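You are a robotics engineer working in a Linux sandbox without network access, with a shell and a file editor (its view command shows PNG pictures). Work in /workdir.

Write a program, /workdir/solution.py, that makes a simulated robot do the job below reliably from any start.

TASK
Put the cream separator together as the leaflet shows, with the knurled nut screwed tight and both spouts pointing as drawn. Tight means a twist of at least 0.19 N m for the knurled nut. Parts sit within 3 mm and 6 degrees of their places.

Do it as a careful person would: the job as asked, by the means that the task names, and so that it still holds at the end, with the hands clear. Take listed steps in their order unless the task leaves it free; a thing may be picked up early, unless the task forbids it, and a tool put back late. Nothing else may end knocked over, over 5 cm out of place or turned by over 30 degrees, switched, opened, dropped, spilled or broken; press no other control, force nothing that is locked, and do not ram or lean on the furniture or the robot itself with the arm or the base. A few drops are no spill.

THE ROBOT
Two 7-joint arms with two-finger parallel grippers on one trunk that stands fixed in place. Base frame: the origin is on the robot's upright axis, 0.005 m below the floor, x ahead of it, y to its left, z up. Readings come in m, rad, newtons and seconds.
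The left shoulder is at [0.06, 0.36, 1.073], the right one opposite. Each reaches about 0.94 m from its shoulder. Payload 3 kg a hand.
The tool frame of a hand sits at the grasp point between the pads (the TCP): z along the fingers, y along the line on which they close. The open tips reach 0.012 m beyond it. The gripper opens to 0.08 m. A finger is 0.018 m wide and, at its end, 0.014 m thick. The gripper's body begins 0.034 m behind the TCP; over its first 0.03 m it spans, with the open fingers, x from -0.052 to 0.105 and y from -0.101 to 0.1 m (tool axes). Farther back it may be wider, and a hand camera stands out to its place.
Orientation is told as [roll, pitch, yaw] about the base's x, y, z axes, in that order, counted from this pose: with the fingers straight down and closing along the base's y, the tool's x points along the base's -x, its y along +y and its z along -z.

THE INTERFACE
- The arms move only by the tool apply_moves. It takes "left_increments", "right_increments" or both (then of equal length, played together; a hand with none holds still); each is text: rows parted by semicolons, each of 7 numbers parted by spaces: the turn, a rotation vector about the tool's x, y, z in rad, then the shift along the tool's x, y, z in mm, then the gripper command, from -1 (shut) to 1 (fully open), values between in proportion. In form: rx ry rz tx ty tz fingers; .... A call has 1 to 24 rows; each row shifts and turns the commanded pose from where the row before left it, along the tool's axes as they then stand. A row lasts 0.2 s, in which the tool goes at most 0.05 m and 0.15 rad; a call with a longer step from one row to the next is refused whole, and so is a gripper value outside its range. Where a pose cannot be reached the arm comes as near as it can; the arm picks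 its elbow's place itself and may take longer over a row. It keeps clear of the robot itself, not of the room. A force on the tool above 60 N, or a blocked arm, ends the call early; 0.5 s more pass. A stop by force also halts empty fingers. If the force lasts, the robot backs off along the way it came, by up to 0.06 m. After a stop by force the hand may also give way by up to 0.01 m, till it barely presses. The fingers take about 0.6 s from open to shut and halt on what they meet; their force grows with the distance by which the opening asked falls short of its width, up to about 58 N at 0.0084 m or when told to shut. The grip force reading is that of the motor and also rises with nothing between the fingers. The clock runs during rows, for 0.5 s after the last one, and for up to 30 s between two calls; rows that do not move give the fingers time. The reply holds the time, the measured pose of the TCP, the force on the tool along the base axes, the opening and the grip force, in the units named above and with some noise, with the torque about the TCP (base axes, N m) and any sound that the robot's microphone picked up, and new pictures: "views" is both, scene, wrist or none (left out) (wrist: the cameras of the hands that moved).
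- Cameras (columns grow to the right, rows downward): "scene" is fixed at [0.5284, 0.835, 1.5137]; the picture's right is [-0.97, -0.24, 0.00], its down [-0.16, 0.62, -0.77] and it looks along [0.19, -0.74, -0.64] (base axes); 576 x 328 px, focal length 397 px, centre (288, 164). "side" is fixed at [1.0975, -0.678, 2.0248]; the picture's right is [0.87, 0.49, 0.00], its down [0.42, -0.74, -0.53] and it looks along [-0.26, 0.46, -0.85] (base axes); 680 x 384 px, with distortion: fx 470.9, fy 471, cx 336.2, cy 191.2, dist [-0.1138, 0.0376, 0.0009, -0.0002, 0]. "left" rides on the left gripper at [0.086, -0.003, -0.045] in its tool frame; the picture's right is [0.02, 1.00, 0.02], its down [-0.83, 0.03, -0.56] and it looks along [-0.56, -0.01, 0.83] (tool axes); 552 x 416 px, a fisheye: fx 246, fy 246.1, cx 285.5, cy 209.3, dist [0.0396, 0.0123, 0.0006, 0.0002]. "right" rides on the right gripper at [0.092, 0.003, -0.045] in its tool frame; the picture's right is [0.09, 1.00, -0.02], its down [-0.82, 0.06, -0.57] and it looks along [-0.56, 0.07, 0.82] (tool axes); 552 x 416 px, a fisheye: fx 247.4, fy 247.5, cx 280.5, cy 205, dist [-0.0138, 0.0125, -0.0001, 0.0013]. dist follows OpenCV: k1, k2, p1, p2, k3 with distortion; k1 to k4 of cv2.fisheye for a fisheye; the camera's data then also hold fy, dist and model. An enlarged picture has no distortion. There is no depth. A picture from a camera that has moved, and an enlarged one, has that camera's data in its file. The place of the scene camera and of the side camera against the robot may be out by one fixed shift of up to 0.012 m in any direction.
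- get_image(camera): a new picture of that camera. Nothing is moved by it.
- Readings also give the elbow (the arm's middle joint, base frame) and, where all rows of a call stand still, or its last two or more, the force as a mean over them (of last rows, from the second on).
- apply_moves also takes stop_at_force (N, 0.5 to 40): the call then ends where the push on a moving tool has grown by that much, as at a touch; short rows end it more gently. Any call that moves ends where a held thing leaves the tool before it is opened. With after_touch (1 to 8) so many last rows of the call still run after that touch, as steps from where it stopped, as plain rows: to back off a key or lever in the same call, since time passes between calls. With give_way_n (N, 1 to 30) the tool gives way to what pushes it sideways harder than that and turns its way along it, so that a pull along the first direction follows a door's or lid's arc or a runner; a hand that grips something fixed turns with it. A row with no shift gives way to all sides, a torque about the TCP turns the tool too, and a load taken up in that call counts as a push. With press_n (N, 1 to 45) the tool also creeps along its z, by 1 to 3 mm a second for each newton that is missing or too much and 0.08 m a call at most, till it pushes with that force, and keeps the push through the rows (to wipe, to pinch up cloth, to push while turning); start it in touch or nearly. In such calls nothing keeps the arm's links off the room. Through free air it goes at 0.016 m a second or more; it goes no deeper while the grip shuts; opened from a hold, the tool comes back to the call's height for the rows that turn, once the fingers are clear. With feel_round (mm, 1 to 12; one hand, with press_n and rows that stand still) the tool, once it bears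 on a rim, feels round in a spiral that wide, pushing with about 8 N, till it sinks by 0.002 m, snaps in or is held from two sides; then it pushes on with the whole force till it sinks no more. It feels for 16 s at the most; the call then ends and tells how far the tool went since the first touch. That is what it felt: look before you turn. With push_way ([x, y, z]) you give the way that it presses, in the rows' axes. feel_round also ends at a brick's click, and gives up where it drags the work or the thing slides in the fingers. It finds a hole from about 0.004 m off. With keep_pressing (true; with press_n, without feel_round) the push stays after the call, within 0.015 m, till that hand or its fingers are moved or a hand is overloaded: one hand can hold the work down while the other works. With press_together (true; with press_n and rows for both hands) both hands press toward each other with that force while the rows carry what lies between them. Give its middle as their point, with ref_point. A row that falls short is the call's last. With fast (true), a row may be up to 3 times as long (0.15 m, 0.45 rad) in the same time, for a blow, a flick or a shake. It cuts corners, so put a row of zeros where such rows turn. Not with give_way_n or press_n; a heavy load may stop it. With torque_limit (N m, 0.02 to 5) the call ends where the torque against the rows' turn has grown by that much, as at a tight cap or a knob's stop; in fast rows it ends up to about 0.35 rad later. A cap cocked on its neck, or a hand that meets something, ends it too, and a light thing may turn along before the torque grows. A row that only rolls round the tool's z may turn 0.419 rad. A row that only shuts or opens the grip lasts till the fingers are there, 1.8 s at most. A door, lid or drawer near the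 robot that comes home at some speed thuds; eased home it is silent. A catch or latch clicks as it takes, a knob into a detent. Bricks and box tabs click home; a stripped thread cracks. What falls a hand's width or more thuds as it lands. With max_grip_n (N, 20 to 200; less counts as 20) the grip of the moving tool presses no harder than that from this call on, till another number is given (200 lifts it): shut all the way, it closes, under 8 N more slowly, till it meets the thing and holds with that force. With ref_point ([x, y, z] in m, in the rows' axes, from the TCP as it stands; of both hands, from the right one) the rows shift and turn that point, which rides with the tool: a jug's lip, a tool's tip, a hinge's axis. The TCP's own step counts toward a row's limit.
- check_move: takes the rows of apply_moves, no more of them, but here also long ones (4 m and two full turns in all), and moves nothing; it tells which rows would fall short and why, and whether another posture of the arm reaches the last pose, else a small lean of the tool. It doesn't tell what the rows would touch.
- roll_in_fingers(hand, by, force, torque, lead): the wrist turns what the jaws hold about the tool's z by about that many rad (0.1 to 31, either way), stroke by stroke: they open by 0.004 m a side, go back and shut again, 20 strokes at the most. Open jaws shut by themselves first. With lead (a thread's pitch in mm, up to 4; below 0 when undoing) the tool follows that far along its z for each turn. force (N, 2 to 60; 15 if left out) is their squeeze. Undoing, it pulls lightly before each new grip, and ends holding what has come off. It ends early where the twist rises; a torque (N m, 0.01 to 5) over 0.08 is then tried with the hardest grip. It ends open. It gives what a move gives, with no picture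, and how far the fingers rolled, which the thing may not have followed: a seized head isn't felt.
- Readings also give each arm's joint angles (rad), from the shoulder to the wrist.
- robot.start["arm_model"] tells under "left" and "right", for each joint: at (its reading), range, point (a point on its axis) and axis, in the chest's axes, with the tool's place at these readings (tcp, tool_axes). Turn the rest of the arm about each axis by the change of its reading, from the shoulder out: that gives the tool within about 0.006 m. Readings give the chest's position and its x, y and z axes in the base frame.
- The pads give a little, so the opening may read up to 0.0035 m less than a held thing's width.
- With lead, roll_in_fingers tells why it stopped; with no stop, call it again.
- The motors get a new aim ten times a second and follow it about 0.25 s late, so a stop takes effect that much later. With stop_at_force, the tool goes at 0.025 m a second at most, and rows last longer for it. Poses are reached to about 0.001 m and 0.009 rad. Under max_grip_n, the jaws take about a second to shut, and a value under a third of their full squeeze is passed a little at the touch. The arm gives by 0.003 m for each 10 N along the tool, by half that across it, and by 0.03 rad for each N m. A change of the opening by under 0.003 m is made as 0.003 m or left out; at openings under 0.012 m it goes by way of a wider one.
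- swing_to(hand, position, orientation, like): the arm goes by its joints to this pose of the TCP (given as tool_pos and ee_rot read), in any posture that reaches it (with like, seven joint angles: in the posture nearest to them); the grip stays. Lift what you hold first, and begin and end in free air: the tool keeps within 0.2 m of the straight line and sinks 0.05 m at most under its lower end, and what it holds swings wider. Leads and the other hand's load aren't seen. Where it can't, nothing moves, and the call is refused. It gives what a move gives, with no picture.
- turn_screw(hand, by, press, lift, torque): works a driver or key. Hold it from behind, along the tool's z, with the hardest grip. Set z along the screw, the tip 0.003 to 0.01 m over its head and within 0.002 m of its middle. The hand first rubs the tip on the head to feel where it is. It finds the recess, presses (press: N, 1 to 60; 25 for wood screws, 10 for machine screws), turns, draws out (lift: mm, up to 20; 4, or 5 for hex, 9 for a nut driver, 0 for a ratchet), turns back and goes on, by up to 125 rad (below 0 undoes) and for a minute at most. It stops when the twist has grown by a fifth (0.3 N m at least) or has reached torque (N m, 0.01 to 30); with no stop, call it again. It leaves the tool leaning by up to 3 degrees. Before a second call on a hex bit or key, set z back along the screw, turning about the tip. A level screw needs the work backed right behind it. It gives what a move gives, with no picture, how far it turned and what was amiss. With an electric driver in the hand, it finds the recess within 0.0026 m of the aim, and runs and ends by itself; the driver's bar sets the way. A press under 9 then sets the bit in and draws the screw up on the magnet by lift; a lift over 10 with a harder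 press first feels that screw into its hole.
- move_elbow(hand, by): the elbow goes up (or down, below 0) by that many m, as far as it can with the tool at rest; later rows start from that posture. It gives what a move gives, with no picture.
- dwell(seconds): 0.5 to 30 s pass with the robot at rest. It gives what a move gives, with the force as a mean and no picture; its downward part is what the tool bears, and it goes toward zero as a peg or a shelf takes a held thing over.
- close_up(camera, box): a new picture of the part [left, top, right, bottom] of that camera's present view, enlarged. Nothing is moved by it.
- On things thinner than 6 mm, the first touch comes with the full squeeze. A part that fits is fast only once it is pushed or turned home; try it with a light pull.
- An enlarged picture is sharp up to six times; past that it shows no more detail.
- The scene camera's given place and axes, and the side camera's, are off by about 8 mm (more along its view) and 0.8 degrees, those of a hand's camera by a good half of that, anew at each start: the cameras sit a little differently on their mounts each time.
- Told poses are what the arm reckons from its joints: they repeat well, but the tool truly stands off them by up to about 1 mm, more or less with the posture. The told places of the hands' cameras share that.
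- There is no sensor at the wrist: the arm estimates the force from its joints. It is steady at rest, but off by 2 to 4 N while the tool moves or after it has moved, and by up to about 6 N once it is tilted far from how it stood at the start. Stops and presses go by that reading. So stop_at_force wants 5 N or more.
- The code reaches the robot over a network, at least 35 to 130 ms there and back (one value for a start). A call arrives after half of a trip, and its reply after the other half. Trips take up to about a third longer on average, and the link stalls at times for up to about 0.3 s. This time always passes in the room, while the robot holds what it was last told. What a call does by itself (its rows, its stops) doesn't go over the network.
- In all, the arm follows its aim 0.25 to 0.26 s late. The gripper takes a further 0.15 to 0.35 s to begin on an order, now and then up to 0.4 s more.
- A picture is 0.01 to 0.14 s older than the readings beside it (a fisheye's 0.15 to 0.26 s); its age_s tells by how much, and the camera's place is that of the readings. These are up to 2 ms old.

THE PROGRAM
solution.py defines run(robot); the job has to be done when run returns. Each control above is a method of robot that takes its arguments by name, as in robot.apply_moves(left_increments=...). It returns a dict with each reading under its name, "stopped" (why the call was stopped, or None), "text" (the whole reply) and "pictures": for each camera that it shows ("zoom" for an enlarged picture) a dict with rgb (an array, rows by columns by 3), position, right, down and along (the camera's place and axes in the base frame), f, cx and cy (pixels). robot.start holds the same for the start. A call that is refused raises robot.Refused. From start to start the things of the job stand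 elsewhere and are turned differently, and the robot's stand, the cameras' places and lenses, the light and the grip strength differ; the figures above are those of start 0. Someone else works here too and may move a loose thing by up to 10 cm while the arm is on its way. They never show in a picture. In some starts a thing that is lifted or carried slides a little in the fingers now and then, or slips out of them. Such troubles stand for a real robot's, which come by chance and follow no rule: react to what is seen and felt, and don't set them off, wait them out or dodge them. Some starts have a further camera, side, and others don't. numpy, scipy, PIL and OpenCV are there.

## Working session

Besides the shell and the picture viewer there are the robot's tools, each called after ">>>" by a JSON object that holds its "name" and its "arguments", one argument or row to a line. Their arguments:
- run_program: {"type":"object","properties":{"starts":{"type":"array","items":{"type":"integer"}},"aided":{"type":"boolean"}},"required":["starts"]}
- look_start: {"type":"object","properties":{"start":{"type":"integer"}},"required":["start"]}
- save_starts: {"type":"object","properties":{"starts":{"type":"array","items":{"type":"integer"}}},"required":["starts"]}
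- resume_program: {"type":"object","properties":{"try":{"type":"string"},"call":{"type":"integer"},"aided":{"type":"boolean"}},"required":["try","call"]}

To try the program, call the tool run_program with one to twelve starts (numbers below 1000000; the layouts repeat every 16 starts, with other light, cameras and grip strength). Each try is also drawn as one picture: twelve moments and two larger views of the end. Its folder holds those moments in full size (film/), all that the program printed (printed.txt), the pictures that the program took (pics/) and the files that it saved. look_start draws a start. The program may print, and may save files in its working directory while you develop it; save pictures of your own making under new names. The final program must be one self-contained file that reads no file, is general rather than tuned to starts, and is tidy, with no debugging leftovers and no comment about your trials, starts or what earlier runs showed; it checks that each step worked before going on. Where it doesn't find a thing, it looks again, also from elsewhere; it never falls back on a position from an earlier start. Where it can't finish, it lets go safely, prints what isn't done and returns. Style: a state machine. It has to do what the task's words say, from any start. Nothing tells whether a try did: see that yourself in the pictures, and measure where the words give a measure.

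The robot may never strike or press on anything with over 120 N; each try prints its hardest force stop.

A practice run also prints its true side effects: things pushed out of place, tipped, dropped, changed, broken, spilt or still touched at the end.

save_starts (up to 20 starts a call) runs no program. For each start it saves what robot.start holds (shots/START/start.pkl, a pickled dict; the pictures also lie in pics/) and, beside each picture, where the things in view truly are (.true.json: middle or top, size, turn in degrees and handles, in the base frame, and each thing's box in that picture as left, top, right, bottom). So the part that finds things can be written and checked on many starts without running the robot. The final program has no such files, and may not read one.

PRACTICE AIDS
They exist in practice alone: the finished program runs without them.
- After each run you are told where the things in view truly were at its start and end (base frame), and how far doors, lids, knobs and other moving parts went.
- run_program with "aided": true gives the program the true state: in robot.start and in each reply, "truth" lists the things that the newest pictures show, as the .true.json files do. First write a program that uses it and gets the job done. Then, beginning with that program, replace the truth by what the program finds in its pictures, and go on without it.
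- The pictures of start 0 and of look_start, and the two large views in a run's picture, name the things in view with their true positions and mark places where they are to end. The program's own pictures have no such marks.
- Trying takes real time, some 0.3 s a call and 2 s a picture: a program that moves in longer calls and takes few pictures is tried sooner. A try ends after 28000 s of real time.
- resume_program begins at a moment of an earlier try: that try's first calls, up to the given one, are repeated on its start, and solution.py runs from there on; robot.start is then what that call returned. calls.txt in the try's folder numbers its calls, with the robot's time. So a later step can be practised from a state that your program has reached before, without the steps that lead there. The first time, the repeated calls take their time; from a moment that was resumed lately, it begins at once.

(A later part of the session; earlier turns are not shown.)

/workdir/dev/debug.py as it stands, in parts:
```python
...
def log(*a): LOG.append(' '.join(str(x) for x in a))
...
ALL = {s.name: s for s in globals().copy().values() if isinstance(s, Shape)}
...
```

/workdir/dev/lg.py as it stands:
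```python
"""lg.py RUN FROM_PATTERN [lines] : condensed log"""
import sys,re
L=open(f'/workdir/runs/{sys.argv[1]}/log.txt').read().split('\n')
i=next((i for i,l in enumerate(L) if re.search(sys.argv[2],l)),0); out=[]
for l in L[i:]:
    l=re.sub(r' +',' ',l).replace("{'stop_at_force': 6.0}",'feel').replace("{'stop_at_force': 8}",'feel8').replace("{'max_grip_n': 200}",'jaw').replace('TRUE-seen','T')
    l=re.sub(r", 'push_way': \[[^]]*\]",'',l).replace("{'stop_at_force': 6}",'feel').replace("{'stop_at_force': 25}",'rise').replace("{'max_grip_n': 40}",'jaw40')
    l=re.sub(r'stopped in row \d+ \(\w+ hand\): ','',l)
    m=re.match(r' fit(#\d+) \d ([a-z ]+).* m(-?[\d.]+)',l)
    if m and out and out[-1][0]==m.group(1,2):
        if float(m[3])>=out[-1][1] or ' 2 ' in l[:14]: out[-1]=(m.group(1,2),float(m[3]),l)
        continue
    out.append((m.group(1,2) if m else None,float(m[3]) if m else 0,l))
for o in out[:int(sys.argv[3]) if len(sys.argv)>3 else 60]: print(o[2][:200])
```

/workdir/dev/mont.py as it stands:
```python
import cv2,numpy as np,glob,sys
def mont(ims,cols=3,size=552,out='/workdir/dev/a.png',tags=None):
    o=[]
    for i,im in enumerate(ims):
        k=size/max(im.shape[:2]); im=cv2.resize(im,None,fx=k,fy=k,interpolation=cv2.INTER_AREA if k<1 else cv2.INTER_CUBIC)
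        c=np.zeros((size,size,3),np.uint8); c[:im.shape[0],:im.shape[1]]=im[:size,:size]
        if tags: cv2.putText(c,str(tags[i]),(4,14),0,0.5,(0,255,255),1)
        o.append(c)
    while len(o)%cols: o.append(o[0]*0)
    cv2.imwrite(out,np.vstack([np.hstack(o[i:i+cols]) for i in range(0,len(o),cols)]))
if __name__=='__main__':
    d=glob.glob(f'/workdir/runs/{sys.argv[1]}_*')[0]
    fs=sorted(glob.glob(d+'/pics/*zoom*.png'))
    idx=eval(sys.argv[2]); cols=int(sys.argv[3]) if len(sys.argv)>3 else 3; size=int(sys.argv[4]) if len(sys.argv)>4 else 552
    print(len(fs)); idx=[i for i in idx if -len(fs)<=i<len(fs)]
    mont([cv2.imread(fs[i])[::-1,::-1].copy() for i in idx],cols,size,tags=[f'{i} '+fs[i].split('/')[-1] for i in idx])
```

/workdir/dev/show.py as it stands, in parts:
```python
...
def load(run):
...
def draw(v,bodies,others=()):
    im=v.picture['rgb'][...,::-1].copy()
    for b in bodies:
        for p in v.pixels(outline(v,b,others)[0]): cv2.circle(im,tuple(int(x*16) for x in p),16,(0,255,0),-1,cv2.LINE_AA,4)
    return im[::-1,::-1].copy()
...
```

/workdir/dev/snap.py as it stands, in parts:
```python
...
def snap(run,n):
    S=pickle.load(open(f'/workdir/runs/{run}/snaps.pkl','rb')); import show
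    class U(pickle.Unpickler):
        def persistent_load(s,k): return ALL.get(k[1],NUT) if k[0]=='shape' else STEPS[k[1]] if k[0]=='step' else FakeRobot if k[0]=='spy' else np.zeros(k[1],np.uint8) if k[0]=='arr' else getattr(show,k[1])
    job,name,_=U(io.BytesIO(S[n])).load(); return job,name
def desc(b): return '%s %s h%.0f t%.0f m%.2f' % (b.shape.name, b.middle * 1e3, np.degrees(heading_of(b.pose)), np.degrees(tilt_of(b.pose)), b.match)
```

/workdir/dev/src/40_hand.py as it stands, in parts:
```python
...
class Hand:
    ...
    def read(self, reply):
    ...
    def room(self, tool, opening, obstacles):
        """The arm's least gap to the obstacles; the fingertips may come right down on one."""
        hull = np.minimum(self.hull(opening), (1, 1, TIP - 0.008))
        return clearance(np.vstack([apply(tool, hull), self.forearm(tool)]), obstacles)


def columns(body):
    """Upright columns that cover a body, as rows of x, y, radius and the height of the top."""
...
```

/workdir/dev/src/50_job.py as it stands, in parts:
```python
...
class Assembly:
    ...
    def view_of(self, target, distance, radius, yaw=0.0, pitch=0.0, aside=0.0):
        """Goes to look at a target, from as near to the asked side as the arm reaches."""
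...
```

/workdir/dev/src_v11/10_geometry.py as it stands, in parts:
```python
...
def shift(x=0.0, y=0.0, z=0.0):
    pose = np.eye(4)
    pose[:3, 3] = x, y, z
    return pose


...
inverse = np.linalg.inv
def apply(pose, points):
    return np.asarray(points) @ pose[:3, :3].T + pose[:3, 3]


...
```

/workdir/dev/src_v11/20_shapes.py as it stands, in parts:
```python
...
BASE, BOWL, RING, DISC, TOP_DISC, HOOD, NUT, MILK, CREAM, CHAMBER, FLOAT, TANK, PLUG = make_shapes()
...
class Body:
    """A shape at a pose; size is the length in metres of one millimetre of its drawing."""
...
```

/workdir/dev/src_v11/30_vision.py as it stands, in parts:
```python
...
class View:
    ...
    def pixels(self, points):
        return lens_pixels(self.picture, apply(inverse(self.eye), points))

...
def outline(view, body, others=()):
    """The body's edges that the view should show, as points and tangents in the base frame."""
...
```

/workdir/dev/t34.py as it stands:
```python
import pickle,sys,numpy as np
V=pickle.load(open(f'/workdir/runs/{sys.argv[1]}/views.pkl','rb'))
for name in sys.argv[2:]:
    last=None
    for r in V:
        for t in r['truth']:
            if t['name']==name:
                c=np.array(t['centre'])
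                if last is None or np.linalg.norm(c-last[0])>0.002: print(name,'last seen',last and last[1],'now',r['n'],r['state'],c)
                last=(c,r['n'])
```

```bash
cd /workdir/dev; cat snap.py; sed -n 1,30p show.py; grep -B12 "met something" ../runs/086_start84/log.txt | sed 's/  */ /g' | cut -c1-170
```

```text
"""from snap import * ; job,state=snap(run,call)"""
import io,types
from show import *
np.set_printoptions(suppress=True,precision=1,linewidth=200)
class FakeRobot:
    class Refused(Exception): pass
def snap(run,n):
    S=pickle.load(open(f'/workdir/runs/{run}/snaps.pkl','rb')); import show
    class U(pickle.Unpickler):
        def persistent_load(s,k): return ALL.get(k[1],NUT) if k[0]=='shape' else STEPS[k[1]] if k[0]=='step' else FakeRobot if k[0]=='spy' else np.zeros(k[1],np.uint8) if k[0]=='arr' else getattr(show,k[1])
    job,name,_=U(io.BytesIO(S[n])).load(); return job,name
def desc(b): return '%s %s h%.0f t%.0f m%.2f' % (b.shape.name, b.middle * 1e3, np.degrees(heading_of(b.pose)), np.degrees(tilt_of(b.pose)), b.match)
"""show.py RUN "call numbers" cols size [raw] : pictures of those looks with the last fit drawn"""
import sys,glob,pickle,cv2,numpy as np,json,os
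from mont import mont
G={}
exec(''.join(open(f).read() for f in sorted(glob.glob('/workdir/dev/src/*.py'))).replace('@dataclass','@dataclass'),sys.modules['__main__'].__dict__ if __name__=='__main__' else globals())
ALL={s.name:s for s in list(globals().values()) if isinstance(s,Shape)}
def load(run):
    d=sorted(glob.glob(f'/workdir/runs/{run.rstrip("/")}*'))[0]; V=pickle.load(open(d+'/views.pkl','rb'))
    fs=sorted(glob.glob(d+'/pics/*.json'),key=lambda f:int(os.path.basename(f).split('_')[0])); J=[json.load(open(f)) for f in fs]; k=0
    for r in V:
        p=r['picture']
        for i in range(k,len(fs)):
            j=J[i]
            if np.allclose(j['position'],p['position'],atol=2e-5) and abs(j['f']-p['f'])<0.01 and abs(j['cx']-p['cx'])<0.01: r['file']=fs[i][:-4]+'png'; k=i+1; break
    return V
def view_of(r):
    return View(dict(r['picture'],rgb=cv2.imread(r['file'])[...,::-1].copy()),r['tool'],r['mount'],r['opening'])
def draw(v,bodies,others=()):
    im=v.picture['rgb'][...,::-1].copy()
    for b in bodies:
        for p in v.pixels(outline(v,b,others)[0]): cv2.circle(im,tuple(int(x*16) for x in p),16,(0,255,0),-1,cv2.LINE_AA,4)
    return im[::-1,::-1].copy()
if __name__=='__main__':
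    V=load(sys.argv[1]); ns=eval(sys.argv[2]); ims=[];tags=[]
    for r in V:
        if r['n'] in ns and 'file' in r:
            v=view_of(r); bs=[];ot=[]
            if r['fits'] and 'raw' not in sys.argv:
                f=r['fits'][-1]; bs=[Body(ALL[f[0]],f[1],f[2])]; ot=[Body(ALL[n],p,f[2]) for n,p in f[4]]
            ims.append(draw(v,bs,ot)); tags.append('%d %s'%(r['n'],r['state']))
@201 t386 r481/322MB check cone disc right
 fit#203 1 cone disc [724.1 -34.8 813.3] h20.0 t0.3 m0.83 TRUE-seen [-0.1 -0.2 0.1] yaw 134.0 tilt 0 z [0.813, 0.829]
@203 t387 r483/322MB choose cone disc right
 grip cone disc right yaw 44 lean 0.00 reach 0.258 room 0.014
@203 t387 r484/322MB approach cone disc right
 fit#205 1 cone disc [ 588.2 -304.7 748.5] h0.0 t0.0 m0.82 TRUE-seen [ 0.8 -0.3 -0.2] yaw 61.0 tilt 0 z [0.749, 0.764]
 fit#207 1 cone disc [ 588.2 -304.6 748.8] h0.0 t0.0 m0.85 TRUE-seen [ 0.8 -0.4 -0.4] yaw 61.0 tilt 0 z [0.749, 0.764]
 fit#207 2 cone disc [ 588.1 -304.7 749. ] h0.0 t0.0 m0.76 TRUE-seen [ 0.9 -0.3 -0.6] yaw 61.0 tilt 0 z [0.749, 0.764]
 fit#207 2 cone disc [ 588.2 -304.6 748.8] h0.0 t0.0 m0.74 TRUE-seen [ 0.8 -0.4 -0.4] yaw 61.0 tilt 0 z [0.749, 0.764]
@207 t394 r491/322MB take cone disc right
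 #213 {'stop_at_force': 8} [ 591.1 -305.5 781.8] F [0.6, 1.7, 1.7] Tz 0.01 o 0.0616 0.0 stopped in row 3 (right hand): touch
 #214 {'stop_at_force': 8} [ 592.5 -304.3 781.9] F [-0.1, 1.7, 4.1] Tz -0.05 o 0.0616 0.0 stopped in row 4 (right hand): touch
PRINT take: the hand met something on its way to the cone disc
```

```bash
cd /workdir/dev; python3 t34.py 086_start84 'drying board' ; python3 lg.py 086_start84 'met something' 16 | cut -c1-170; grep -B6 "didn't come up" ../runs/086_start91/log.txt ../runs/086_start86/log.txt -h| sed 's/  */ /g' | cut -c1-230;  python3 show.py 086_start84 "[84,207]" 2 500
```

```text
drying board last seen None now 5 measure_base [ 0.624 -0.27   0.748]
PRINT take: the hand met something on its way to the cone disc
@214 t403 r503/322MB recover cone disc right
 #216 rise [ 593. -304.2 861.4] F [-2.3, 1.1, -3.2] Tz -0.13 o 0.0616 0.1 
@216 t407 r509/322MB look_for cone disc right
 locate#222 8 first 0.74 cone disc [ 587.5 -303.4 748.4] h-0.6 t0.2 m0.70 T [ 0.5 -0.6 0. ] yaw 62.0 tilt 0 z [0.749, 0.764]
 cone disc [ 587.5 -303.4 748.4] h-0.6 t0.0 m0.70 T [ 0.5 -0.6 0. ] yaw 62.0 tilt 0 z [0.749, 0.764]
@222 t418 r521/322MB choose cone disc right
 grip cone disc right yaw 134 lean 0.00 reach 0.258 room 0.012
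@222 t418 r521/322MB approach cone disc right
 fit#225 1 cone disc [ 587.4 -303.8 748.9] h-0.6 t0.0 m0.85 T [ 0.6 -0.2 -0.6] yaw 62.0 tilt 0 z [0.749, 0.764]
 fit#227 2 cone disc [ 587.3 -303.7 748.8] h-0.6 t0.0 m0.85 T [ 0.7 -0.3 -0.4] yaw 62.0 tilt 0 z [0.749, 0.764]
@227 t429 r531/322MB take cone disc right
 #230 feel8 [ 587.9 -303.8 757.7] F [-0.5, 1.3, -1.5] Tz 0.05 o 0.0616 0.1 
 #231 jaw40 [ 587.8 -303.4 757.8] F [0.1, 1.4, -1.7] Tz -0.02 o 0.0437 42.0 
 #232 rise [ 587.5 -304. 788. ] F [0.9, 1.2, -2.1] Tz -0.09 o 0.0436 42.1 
@232 t437 r539/322MB carry cone disc right
 fit#201 2 top disc [ 679.9 -108.1 769.4] h0.0 t0.0 m0.79 TRUE-seen [-0.9 1.1 -0.7] yaw -101.0 tilt 0 z [0.769, 0.8]
 fit#201 2 top disc [ 680. -108. 769.1] h0.0 t0.0 m0.76 TRUE-seen [-1. 1. -0.4] yaw -101.0 tilt 0 z [0.769, 0.8]
@201 t361 r444/326MB take top disc right
 #204 {'stop_at_force': 8} [ 680.8 -108.2 799.3] F [-0.7, -0.7, 0.5] Tz 0.13 o 0.046 0.0 
 #205 {'max_grip_n': 40} [ 680.4 -108.2 800. ] F [-0.2, -0.4, -1.1] Tz -0.01 o 0.0268 36.3 
 #206 {'stop_at_force': 25} [ 680.5 -108.7 822.5] F [0.1, 1.6, -1.5] Tz -0.19 o 0.0199 0.0 stopped in row 6 (right hand): the held thing left the tool; the commanded pose is now the measured one
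PRINT take: the top disc didn't come up with the hand
--
 fit#352 2 milk spout [603.7 391.9 749.5] h-175.0 t0.0 m0.70 TRUE-seen [ 0.4 0.2 -0.5] yaw -176.0 tilt 0 z [0.749, 0.797]
 fit#352 2 milk spout [603.7 391.9 749.3] h-175.0 t0.0 m0.70 TRUE-seen [ 0.4 0.3 -0.3] yaw -176.0 tilt 0 z [0.749, 0.797]
@352 t714 r1594/328MB take milk spout left
 #355 {'stop_at_force': 8} [570.4 427.9 799.8] F [-0.3, -1.9, 1.9] Tz 0.09 o 0.0238 0.0 
 #356 {'max_grip_n': 200} [570.4 428. 799.9] F [0.0, -1.8, 2.1] Tz 0.11 o 0.0065 42.8 
 #357 {'stop_at_force': 25} [570.5 427.6 821.3] F [-0.2, 0.0, 0.2] Tz -0.22 o 0.0 33.5 stopped in row 5 (left hand): the held thing left the tool; the commanded pose is now the measured one
PRINT take: the milk spout didn't come up with the hand
```

View /workdir/dev/a.png

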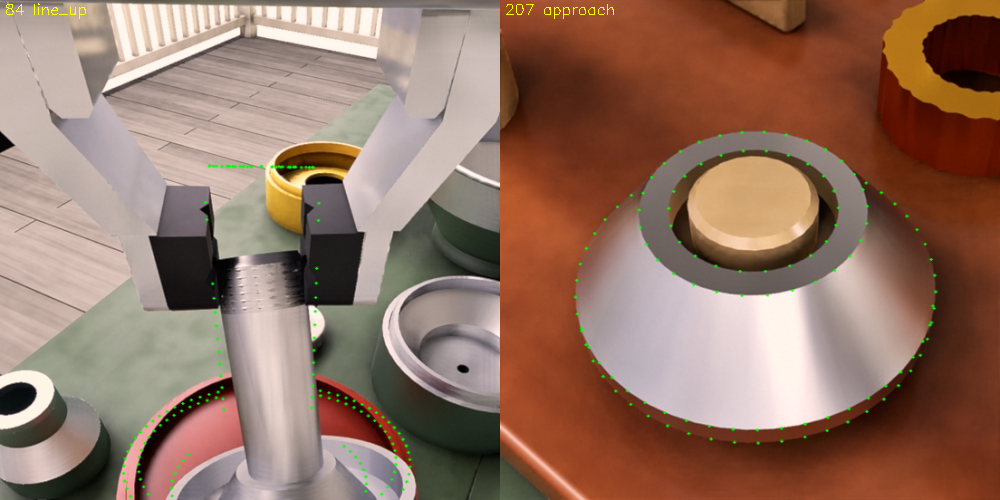

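```bash
cd /workdir/dev; python3 t34.py 086_start84 'tap plug' 'milk tank' 'milk spout' 'cream spout' 'top disc' 'bowl hood' 'float chamber'| awk '$0~/None/' ; python3 - <<'EOF'
import pickle,numpy as np
np.set_printoptions(precision=2,suppress=True,linewidth=200)
J=pickle.load(open('/workdir/runs/086_start84/joints.pkl','rb'))
for j in J:
    if 203<j[0]<217 or j[0] in(230,): print(j[0],np.array(j[8:15]),np.array(j[-3:])*1e3)
S=pickle.load(open('/workdir/shots/0/start.pkl','rb'))
print(S['arm_model']['right']['range'])
EOF
grep -n "#20[89]\|#21[0-2]" ../runs/086_start84/log.txt
```

```text
tap plug last seen None now 3 find_base [ 0.659 -0.359  0.779]
milk tank last seen None now 3 find_base [0.783 0.289 0.768]
milk spout last seen None now 3 find_base [ 0.864 -0.318  0.755]
cream spout last seen None now 3 find_base [0.645 0.304 0.748]
top disc last seen None now 3 find_base [ 0.661 -0.164  0.763]
bowl hood last seen None now 3 find_base [ 0.596 -0.041  0.754]
float chamber last seen None now 3 find_base [0.786 0.108 0.753]
204 [ 0.53  0.34 -0.41  2.29  0.25  0.56 -0.83] [ 588.  -305.3  857.3]
206 [ 0.47  0.48 -0.33  2.26  0.34  0.45 -0.9 ] [ 587.7 -305.7  797.1]
208 [ 0.45  0.51 -0.31  2.25  0.36  0.41 -0.91] [ 588.5 -305.1  783.4]
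209 [ 0.46  0.52 -0.31  2.26  0.36  0.39 -0.9 ] [ 588.3 -304.1  782.3]
210 [ 0.45  0.52 -0.3   2.26  0.36  0.4  -0.91] [ 589.1 -304.3  782.7]
211 [ 0.45  0.52 -0.3   2.25  0.36  0.41 -0.9 ] [ 588.8 -304.2  782.8]
212 [ 0.45  0.52 -0.3   2.25  0.36  0.4  -0.9 ] [ 589.3 -303.8  782.8]
213 [ 0.45  0.52 -0.3   2.26  0.35  0.38 -0.9 ] [ 591.1 -305.5  781.8]
214 [ 0.45  0.52 -0.3   2.26  0.35  0.37 -0.89] [ 592.5 -304.3  781.9]
215 [ 0.44  0.52 -0.29  2.26  0.36  0.39 -0.9 ] [ 591.5 -304.2  783.1]
216 [ 0.5   0.33 -0.38  2.28  0.22  0.56 -0.81] [ 593.  -304.2  861.4]
230 [ 0.24  0.56 -0.11  2.24  0.17  0.35 -2.35] [ 587.9 -303.8  757.7]
[[-2.86234, 2.86234], [-1.72788, 1.72788], [-2.86234, 2.86234], [0.10472, 3.03687], [-2.86234, 2.86234], [-0.57596, 3.12414], [-3.64774, 2.07694]]
```

```bash
cd /workdir/dev; sed -n 211,308p src/20_shapes.py; python3 - <<'EOF'
from snap import *
job,_=snap('086_start84',207)
g=job.grip
pl=[b for b in job.loose if b.shape is PLUG][0]
print(desc(pl),g.opening)
C=np.array(columns(pl)); t=shift(z=0.024)@g.tool
print(np.c_[apply(inverse(t),C[:,[0,1,3]]),C[:,2]]*1e3)
for b in job.loose+job.built:
    print(b.shape.name, round(1e3*g.hand.room(g.tool,g.opening,np.array(columns(b)))),end='; ')
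EOF
```

```text
PLAN = Shape("leaflet's view from above", "red", [(0, 0), (86.5, 0), (0, 0.1)],
             [circle(86.5, 0), circle(81.5, 0),
              *(line((x, 0, 0), (x, y, 0)) for x in (-6.7, 6.7) for y in (-20, 20))],
             (3, 0), period=np.pi)


@dataclass(eq=False)
class Body:
    """A shape at a pose; size is the length in metres of one millimetre of its drawing."""
    shape: Shape
    pose: np.ndarray
    size: float
    match: float = 0.0              # how well the pictures bore it out, up to about 1

    @property
    def drawing(self):
        """Takes points of the drawing to the base frame."""
        return self.pose @ np.diag([self.size] * 3 + [1.0])

    @property
    def middle(self):
        return apply(self.drawing, UP * self.shape.height / 2)

    @property
    def radius(self):
        return self.shape.radius * self.size

    @property
    def extent(self):
        return self.shape.extent * self.size

    @property
    def hull(self):
        """Points that span it, in its own frame."""
        return self.shape.hull * self.size

    @property
    def points(self):
        return apply(self.pose, self.hull)

    @property
    def bottom(self):
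        return self.points[:, 2].min()

    @property
    def top(self):
        return self.points[:, 2].max()

    def at(self, pose, match=0.0):
        return Body(self.shape, pose, self.size, match)

    def centred(self, place):
        return self.at(shift(*place - self.middle) @ self.pose)

    def straightened(self):
        return self.at(standing(self.middle, heading_of(self.pose))).centred(self.middle)

    def hides(self, points, eye):
        """Which of the points it hides from the eye."""
        to_drawing = inverse(self.drawing)
        points, eye = apply(to_drawing, points), apply(to_drawing, eye)
        rays = unit(eye - points)
        reach = np.hypot(self.shape.extent, self.shape.height / 2)
        nearest = ((UP * self.shape.height / 2 - points) * rays).sum(1)
        along = np.maximum(nearest[:, None] + steps(reach, 0.8), 0.0)
        return self.shape.contains(points[:, None] + along[..., None] * rays[:, None]).any(1)

    def share_hidden(self, eye, others):
        """How much of its face the other bodies hide from the eye."""
        face = apply(self.drawing, circle(*self.shape.face)[::2, :3])
        return np.mean(np.any([other.hides(face, eye) for other in others], 0))


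def finger_edges():
    """The edges of the wide open fingers that the hand's camera sees, in the tool frame."""
    ends = [((8.33, 49.47, -4.5), (8.33, 49.47, 8)), ((8.33, 54.36, -4.5), (8.33, 54.36, 7)),
            ((8.93, 56.2, -7), (10, 64.4, -21)), ((10, 66.47, -24), (10, 66.47, -32)),
            ((-8.33, 41, -5.66), (-8.33, 47, -5.66)), ((7.32, 41, 10.8), (7.32, 53, 10.8)),
            ((-8.93, 48.47, -7), (-10, 55.9, -20))]
    return [line(*np.multiply(pair, (1, side, 1))) for pair in ends for side in (-1, 1)]


FINGERS = Shape("fingers", "grey", [(0, 0), (70, 0), (0, 0.1)], finger_edges(), (0, 0))
TIP = 0.0123                        # the fingertips stand this far beyond the TCP


def finger_boxes(opening):
    """The fingers and the gripper's body, as (low corner, high corner) in the tool frame."""
    boxes = [((-0.022, -0.103, -0.105), (0.022, 0.103, -0.034))]
    for side in (-1, 1):
        for inner, outer, back, front in ((0, 0.0145, -0.006, TIP), (0.009, 0.021, -0.016, -0.005),
                                          (0.011, 0.028, -0.036, -0.015)):
            near, far = sorted(side * (opening / 2 + y) for y in (inner, outer))
            half = 0.009 if inner == 0 else 0.011
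            boxes.append(((-half, near, back), (half, far, front)))
    return boxes


tap plug [664.6 -17.8 779.3] h60 t0 m0.85 0.061706954740224425
[[-253.1  155.2   13.4    9. ]
 [-253.1  155.2  -22.7    4.6]
 [-240.2  151.5  -36.1    7.5]
 [-246.6  153.3  -36.1    7.5]
 [-253.1  155.2  -36.1    7.5]
 [-259.5  157.   -36.1    7.5]
 [-265.9  158.9  -36.1    7.5]]
top disc 80; knurled nut 18; bowl hood 132; tap plug 183; cone disc 17; milk tank 451; cone disc 8; cream spout 424; float chamber 320; milk spout 101; float 291; base 158; bowl bottom 193; rubber ring 197; cone disc 202; cone disc 202; 
```

```bash
cd /workdir/dev; sed -n 1,150p src/20_shapes.py; python3 lg.py 086_start84 'survey' 18 | cut -c1-130; python3 - <<'EOF'
from snap import *
V=load('086_start84'); ims=[]
for r in V:
    if r['state']=='survey':
        for f in r['fits']:
            if f[0]=='tap plug' and f[3]>0.4:
                b=Body(PLUG,f[1],f[2],f[3]); print(r['n'],desc(b))
                if f[3]>0.6:
                    v=view_of(r); im=draw(v,[b])[::-1,::-1]; c=v.pixels(b.middle).astype(int); im=cv2.copyMakeBorder(im,100,100,100,100,0)[c[1]:c[1]+200,c[0]:c[0]+200]; ims.append(cv2.resize(im[::-1,::-1],None,fx=2,fy=2))
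cv2.imwrite('a.png',np.hstack(ims[:4]))
EOF
```

```text
# ---------------------------------------------------------------------------------------------
# Drawings of the parts (millimetres, z up from the foot, at nominal size)
# ---------------------------------------------------------------------------------------------

def circle(radius, z, rounding=0.0, y=0.0):
    """Samples of a circular edge, as rows of point, tangent and the edge's own radius."""
    count = int(np.clip(2.2 * radius, 20, 72))
    angle = np.arange(count) * 2 * np.pi / count
    cos, sin, zero = np.cos(angle), np.sin(angle), np.zeros(count)
    return np.stack([radius * cos, radius * sin + y, zero + z, -sin, cos, zero, zero + rounding], 1)


def line(start, end, rounding=0.0):
    """Samples of a straight edge; with a rounding, of the two sides of a rod."""
    start, end = np.array(start, float), np.array(end, float)
    count = int(np.clip(np.linalg.norm(end - start) / 2, 4, 16))
    points = start + (np.arange(count)[:, None] + 0.5) / count * (end - start)
    return np.hstack([points, np.tile([*unit(end - start), rounding], (count, 1))])


def rounded_box(low, high, rounding):
    corners = grid(*zip(np.add(low, rounding), np.subtract(high, rounding)))
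    return [line(a, b, rounding) for a, b in product(corners, corners)
            if (a != b).sum() == 1 and (b >= a).all()]


def channel(top):
    """The edges of a spout's open channel, which runs along x."""
    walls = [line((60, y, top), (123, y, top - 6.8), 1.2) for y in (-9.7, 9.7)]
    return walls + [line((60, y, top - 13), (123, y, top - 19.8)) for y in (-10.9, 10.9)]


def lip(shoulder):
    """The stepped rim that the next part fits over: its profile and its edges."""
    profile = [(57.5, 0), (53.8, 0), (53.8, 3.6), (52.1, 6), (49.2, 6)]
    profile = [(r, shoulder + z) for r, z in profile]
    return profile, [circle(*profile[i]) for i in (0, 3, 4)]


@dataclass(eq=False)
class Hold:
    """Where the fingers take a part."""
    z: float                        # the fingertips' place along its axis
    width: float
    radius: float = 0.0             # above 0: too wide for the jaws, taken by its wall
    angle: float = 0.0              # from where the hand comes: 0 is from the part's top


def lying(z, width):
    return Hold(z, width, 0.0, np.pi / 2)


def upturned(z, width, radius=0.0):
    return Hold(z, width, radius, np.pi)


@dataclass(eq=False)
class Shape:
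    name: str
    colour: str
    profile: list                   # the turned body's section, as (radius, z)
    edges: list                     # what shows as an edge in a picture
    face: tuple                     # a circle (radius, z) on which the colour shows from above
    holds: list = field(default_factory=list)   # the first is the one that it is put on by
    boxes: list = field(default_factory=list)   # what stands out of the turned body
    period: float = 0.0             # above 0: its heading matters, and repeats after this angle
    lean: float = 0.75              # how far the hand may lean when it holds the part
    rim: tuple = (0, 0)             # an inner edge (radius, z) by which it can be pulled along

    @property
    def hold(self):
        return self.holds[0]

    @cached_property
    def samples(self):
        return np.vstack(self.edges)

    @cached_property
    def underside(self):
        """The circular edges that don't show while it stands."""
        known = KDTree(np.c_[np.hypot(*self.samples[:, :2].T), self.samples[:, 2]])
        return [circle(r, z) for r, z in self.profile
                if r and z < 15 and known.query((r, z))[0] > 1]

    def contour(self, eye):
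        """The lines along which the turned body's surface bends out of an eye's sight."""
        lines = []
        for (r1, z1), (r2, z2) in zip(self.profile, self.profile[1:]):
            if r1 and abs(z2 - z1) > 8:
                cos = (r1 + (r2 - r1) * (eye[2] - z1) / (z2 - z1)) / np.hypot(eye[0], eye[1])
                for side in (-1, 1) if abs(cos) < 1 else ():
                    way = turn(z=np.arctan2(eye[1], eye[0]) + side * np.arccos(cos))
                    lines.append(line(*apply(way, [(r1, 0, z1), (r2, 0, z2)])))
        return lines

    @cached_property
    def hull(self):
        """Points that span it."""
        points = [circle(r, z)[::3, :3] for r, z in self.profile]
        points += [grid(np.linspace(low[0], high[0], 5), (low[1], high[1]), (low[2] - 4, high[2]))
                   for low, high in self.boxes]
        return np.vstack(points)

    @cached_property
    def radius(self):
        return max(r for r, _ in self.profile)

    @cached_property
    def height(self):
        return max([z for _, z in self.profile] + [high[2] for _, high in self.boxes])

    @cached_property
    def extent(self):
        """The radius of a ball round its middle that holds all its edges."""
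        return np.linalg.norm(self.samples[:, :3] - UP * self.height / 2, axis=1).max()

    @cached_property
    def section(self):
        """The profile as a mask of ten cells a millimetre, made slightly thinner."""
        mask = np.zeros((int(10 * self.height) + 20, int(10 * self.radius) + 10), np.uint8)
        cv2.fillPoly(mask, [np.round(10 * np.add(self.profile, (0, 1))).astype(np.int32)], 1)
        return cv2.erode(mask, np.ones((7, 7), np.uint8)) > 0

    def contains(self, points):
        rows, columns = self.section.shape
        row = np.clip(10 * points[..., 2] + 10.5, 0, rows - 1).astype(int)
        column = np.clip(10 * np.hypot(points[..., 0], points[..., 1]) + 0.5, 0, columns - 1)
        inside = self.section[row, column.astype(int)]
        for low, high in self.boxes:
            core = np.clip(points, np.add(low, 3), np.subtract(high, 3))
            inside |= np.linalg.norm(points - core, axis=-1) < 2.8
        return inside


def make_shapes():
    base_lip, base_rim = lip(66)
    milk_lip, milk_rim = lip(46)
    cream_lip, cream_rim = lip(30)
    chamber_lip, chamber_rim = lip(40)
    handle = (-20, -5.9, 66.1), (20, 5.9, 82)
    skirt = upturned(7, 3, 56)
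    return [
        Shape("base", "red",
              [(0, 0), (70, 0), (70, 8), (63, 14), *base_lip, (49, 66), (12, 66), (12, 70.5),
               (5, 72), (5, 84), (3, 88), (0, 88)],
              [*base_rim, circle(49, 66), circle(12, 70.5), circle(70, 8), circle(70, 0)], (30, 66)),
        Shape("bowl bottom", "grey",
              [(0, 0), (33, 0), (33, 17.4), (29.9, 17.4), (29.9, 8.4), (24, 8.4), (14, 21), (10, 21),
               (10, 72.4), (8.8, 74), (5.8, 74), (5.8, 30), (0, 30)],
              [circle(5.8, 74), circle(8.8, 74), circle(33, 17.4), circle(29.9, 17.4),
@46 t75 r94/322MB survey bowl bottom left
 locate#67 1 first 0.69 bowl bottom [ 801.6 -148.7 730.1] h-4.2 t0.2 m0.81 T [ 0.2 -0.2 0.7] yaw -74.0 tilt 0 z [0.731, 0.801]
 locate#72 1 first 0.63 float [669.4 101.8 730.3] h-0.0 t0.2 m0.72 T [0.6 0.2 0.4] yaw -91.0 tilt 0 z [0.731, 0.759]
 top disc [ 660.1 -163.4 748.8] h0.0 t0.0 m0.90 T [ 0.9 -0.6 0.4] yaw -118.0 tilt 0 z [0.749, 0.776]
 knurled nut [ 646.6 -300.5 740.2] h0.0 t0.0 m0.87 T [ 0.4 -0.5 0.1] yaw -72.0 tilt 0 z [0.74, 0.752]
 cone disc [ 590. -233.1 748.8] h0.0 t0.0 m0.87 T [-0. 0.1 -0.4] yaw 134.0 tilt 0 z [0.749, 0.764]
 bowl hood [595.7 -40.8 730.7] h0.0 t0.0 m0.86 T [ 0.3 -0.2 -0.5] yaw -68.0 tilt 0 z [0.731, 0.778]
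 tap plug [664.6 -17.8 740.2] h59.6 t0.0 m0.85 T [ -5.6 -341.2 -0.3] yaw 159.0 tilt 0 z [0.74, 0.818]
 cone disc [ 586.4 -376.3 748.8] h0.0 t0.0 m0.84 T [ 0.6 0.3 -0.4] yaw 67.0 tilt 0 z [0.749, 0.764]
 cone disc [ 591.8 -161.7 748.8] h0.0 t0.0 m0.83 T [ 0.2 -0.3 -0.4] yaw -86.0 tilt 0 z [0.749, 0.764]
 milk tank [782.6 289.4 730.7] h0.0 t0.0 m0.81 T [ 0.4 -0.4 0.2] yaw -94.0 tilt 0 z [0.731, 0.805]
 cone disc [ 588.2 -304.9 748.8] h0.0 t0.0 m0.81 T [ 0.8 -0.1 -0.4] yaw 61.0 tilt 0 z [0.749, 0.764]
 cream spout [625.9 277.7 730.7] h57.0 t0.0 m0.81 T [ 1.6 -0.6 0.2] yaw 57.0 tilt 0 z [0.731, 0.765]
 float chamber [785. 109. 730.7] h0.0 t0.0 m0.78 T [ 1. -1. 0.4] yaw -65.0 tilt 0 z [0.731, 0.774]
 milk spout [ 844.6 -291. 730.7] h-54.3 t0.0 m0.77 T [ 1. -0.6 -0.5] yaw -55.0 tilt 0 z [0.731, 0.78]
 rubber ring [ 658.4 -234.9 748.8] h0.0 t0.0 m0.74 T [ 0.6 -0.1 0.5] yaw None tilt None z 0.752
 bowl bottom [ 801.7 -148.8 730.1] h-4.2 t0.0 m0.79 T [ 0.3 -0.2 0.7] yaw -74.0 tilt 0 z [0.731, 0.801]
 float [669.4 101.8 730.3] h-0.0 t0.0 m0.71 T [0.6 0.2 0.4] yaw -91.0 tilt 0 z [0.731, 0.759]
57 tap plug [ 658.2 -358.3  779.3] h159 t0 m0.59
57 tap plug [ 587.1 -133.8  779.3] h-2 t0 m0.40
57 tap plug [ 566.6 -133.2  779.3] h-1 t0 m0.47
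59 tap plug [664.6 -17.8 779.3] h60 t0 m0.85Traceback (most recent call last):
  File "<stdin>", line 9, in <module>
cv2.error: OpenCV(4.12.0) /io/opencv/modules/imgproc/src/resize.cpp:4208: error: (-215:Assertion failed) !ssize.empty() in function 'resize'
```

View /workdir/dev/a.png

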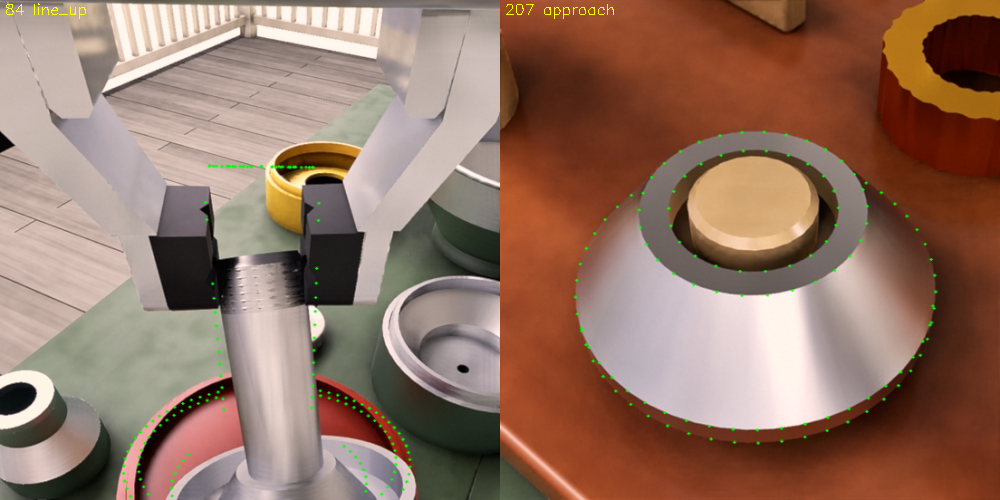

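```bash
cd /workdir/dev; python3 - <<'EOF'
import glob,re,numpy as np
n=0
for f in sorted(glob.glob('/workdir/runs/0[3-8]*/log.txt')):
    L=open(f).read().split('\n')
    i=next((i for i,l in enumerate(L) if ' survey bowl bottom' in l),None)
    if i is None: continue
    n+=1;c=0
    for l in L[i+1:]:
        if l.startswith('@'): break
        m=re.match(r'     [a-z][a-z ]+ \[.*TRUE-seen \[(.*?)\]',l)
        if m:
            c+=1
            if np.linalg.norm(np.array(m[1].split(),float))>6: print(f.split('/')[3],re.sub(' +',' ',l)[:110])
    if c<15: print(f.split('/')[3],c)
print(n)
from snap import *
V=load('086_start84')
for r in V:
    if r['n'] in(57,59):
        v=view_of(r)
        for f in r['fits']:
            if f[0]=='tap plug' and f[3]>0.55:
                b=Body(PLUG,f[1],f[2],f[3]); ot=[Body(ALL[n],p,f[2]) for n,p in f[4]]; print(r['n'],desc(b),len(outline(v,b,ot)[0]),len(outline(v,b)[0]),v.pixels(b.middle),v.picture['rgb'].shape)
EOF
```

```text
034_start19  tap plug [ 663.9 -369. 757.6] h82.3 t0.0 m0.62 TRUE-seen [-14.9 -9. -0.7] yaw -48.0 tilt 0 z [0.757, 0.835]
034_start23  tap plug [ 650.7 -362.1 746.1] h61.7 t0.0 m0.56 TRUE-seen [-80.7 -67.9 0.6] yaw -61.0 tilt 0 z [0.747, 0.827]
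036_start21 14
047_start30 14
086_start84  tap plug [664.6 -17.8 740.2] h59.6 t0.0 m0.85 TRUE-seen [ -5.6 -341.2 -0.3] yaw 159.0 tilt 0 z [0.74, 0.818]
104
57 tap plug [ 658.2 -358.3  779.3] h159 t0 m0.59 130 130 [ 48.3 364.9] (552, 552, 3)
59 tap plug [664.6 -17.8 779.3] h60 t0 m0.85 27 34 [514.2  -5.1] (552, 552, 3)
```

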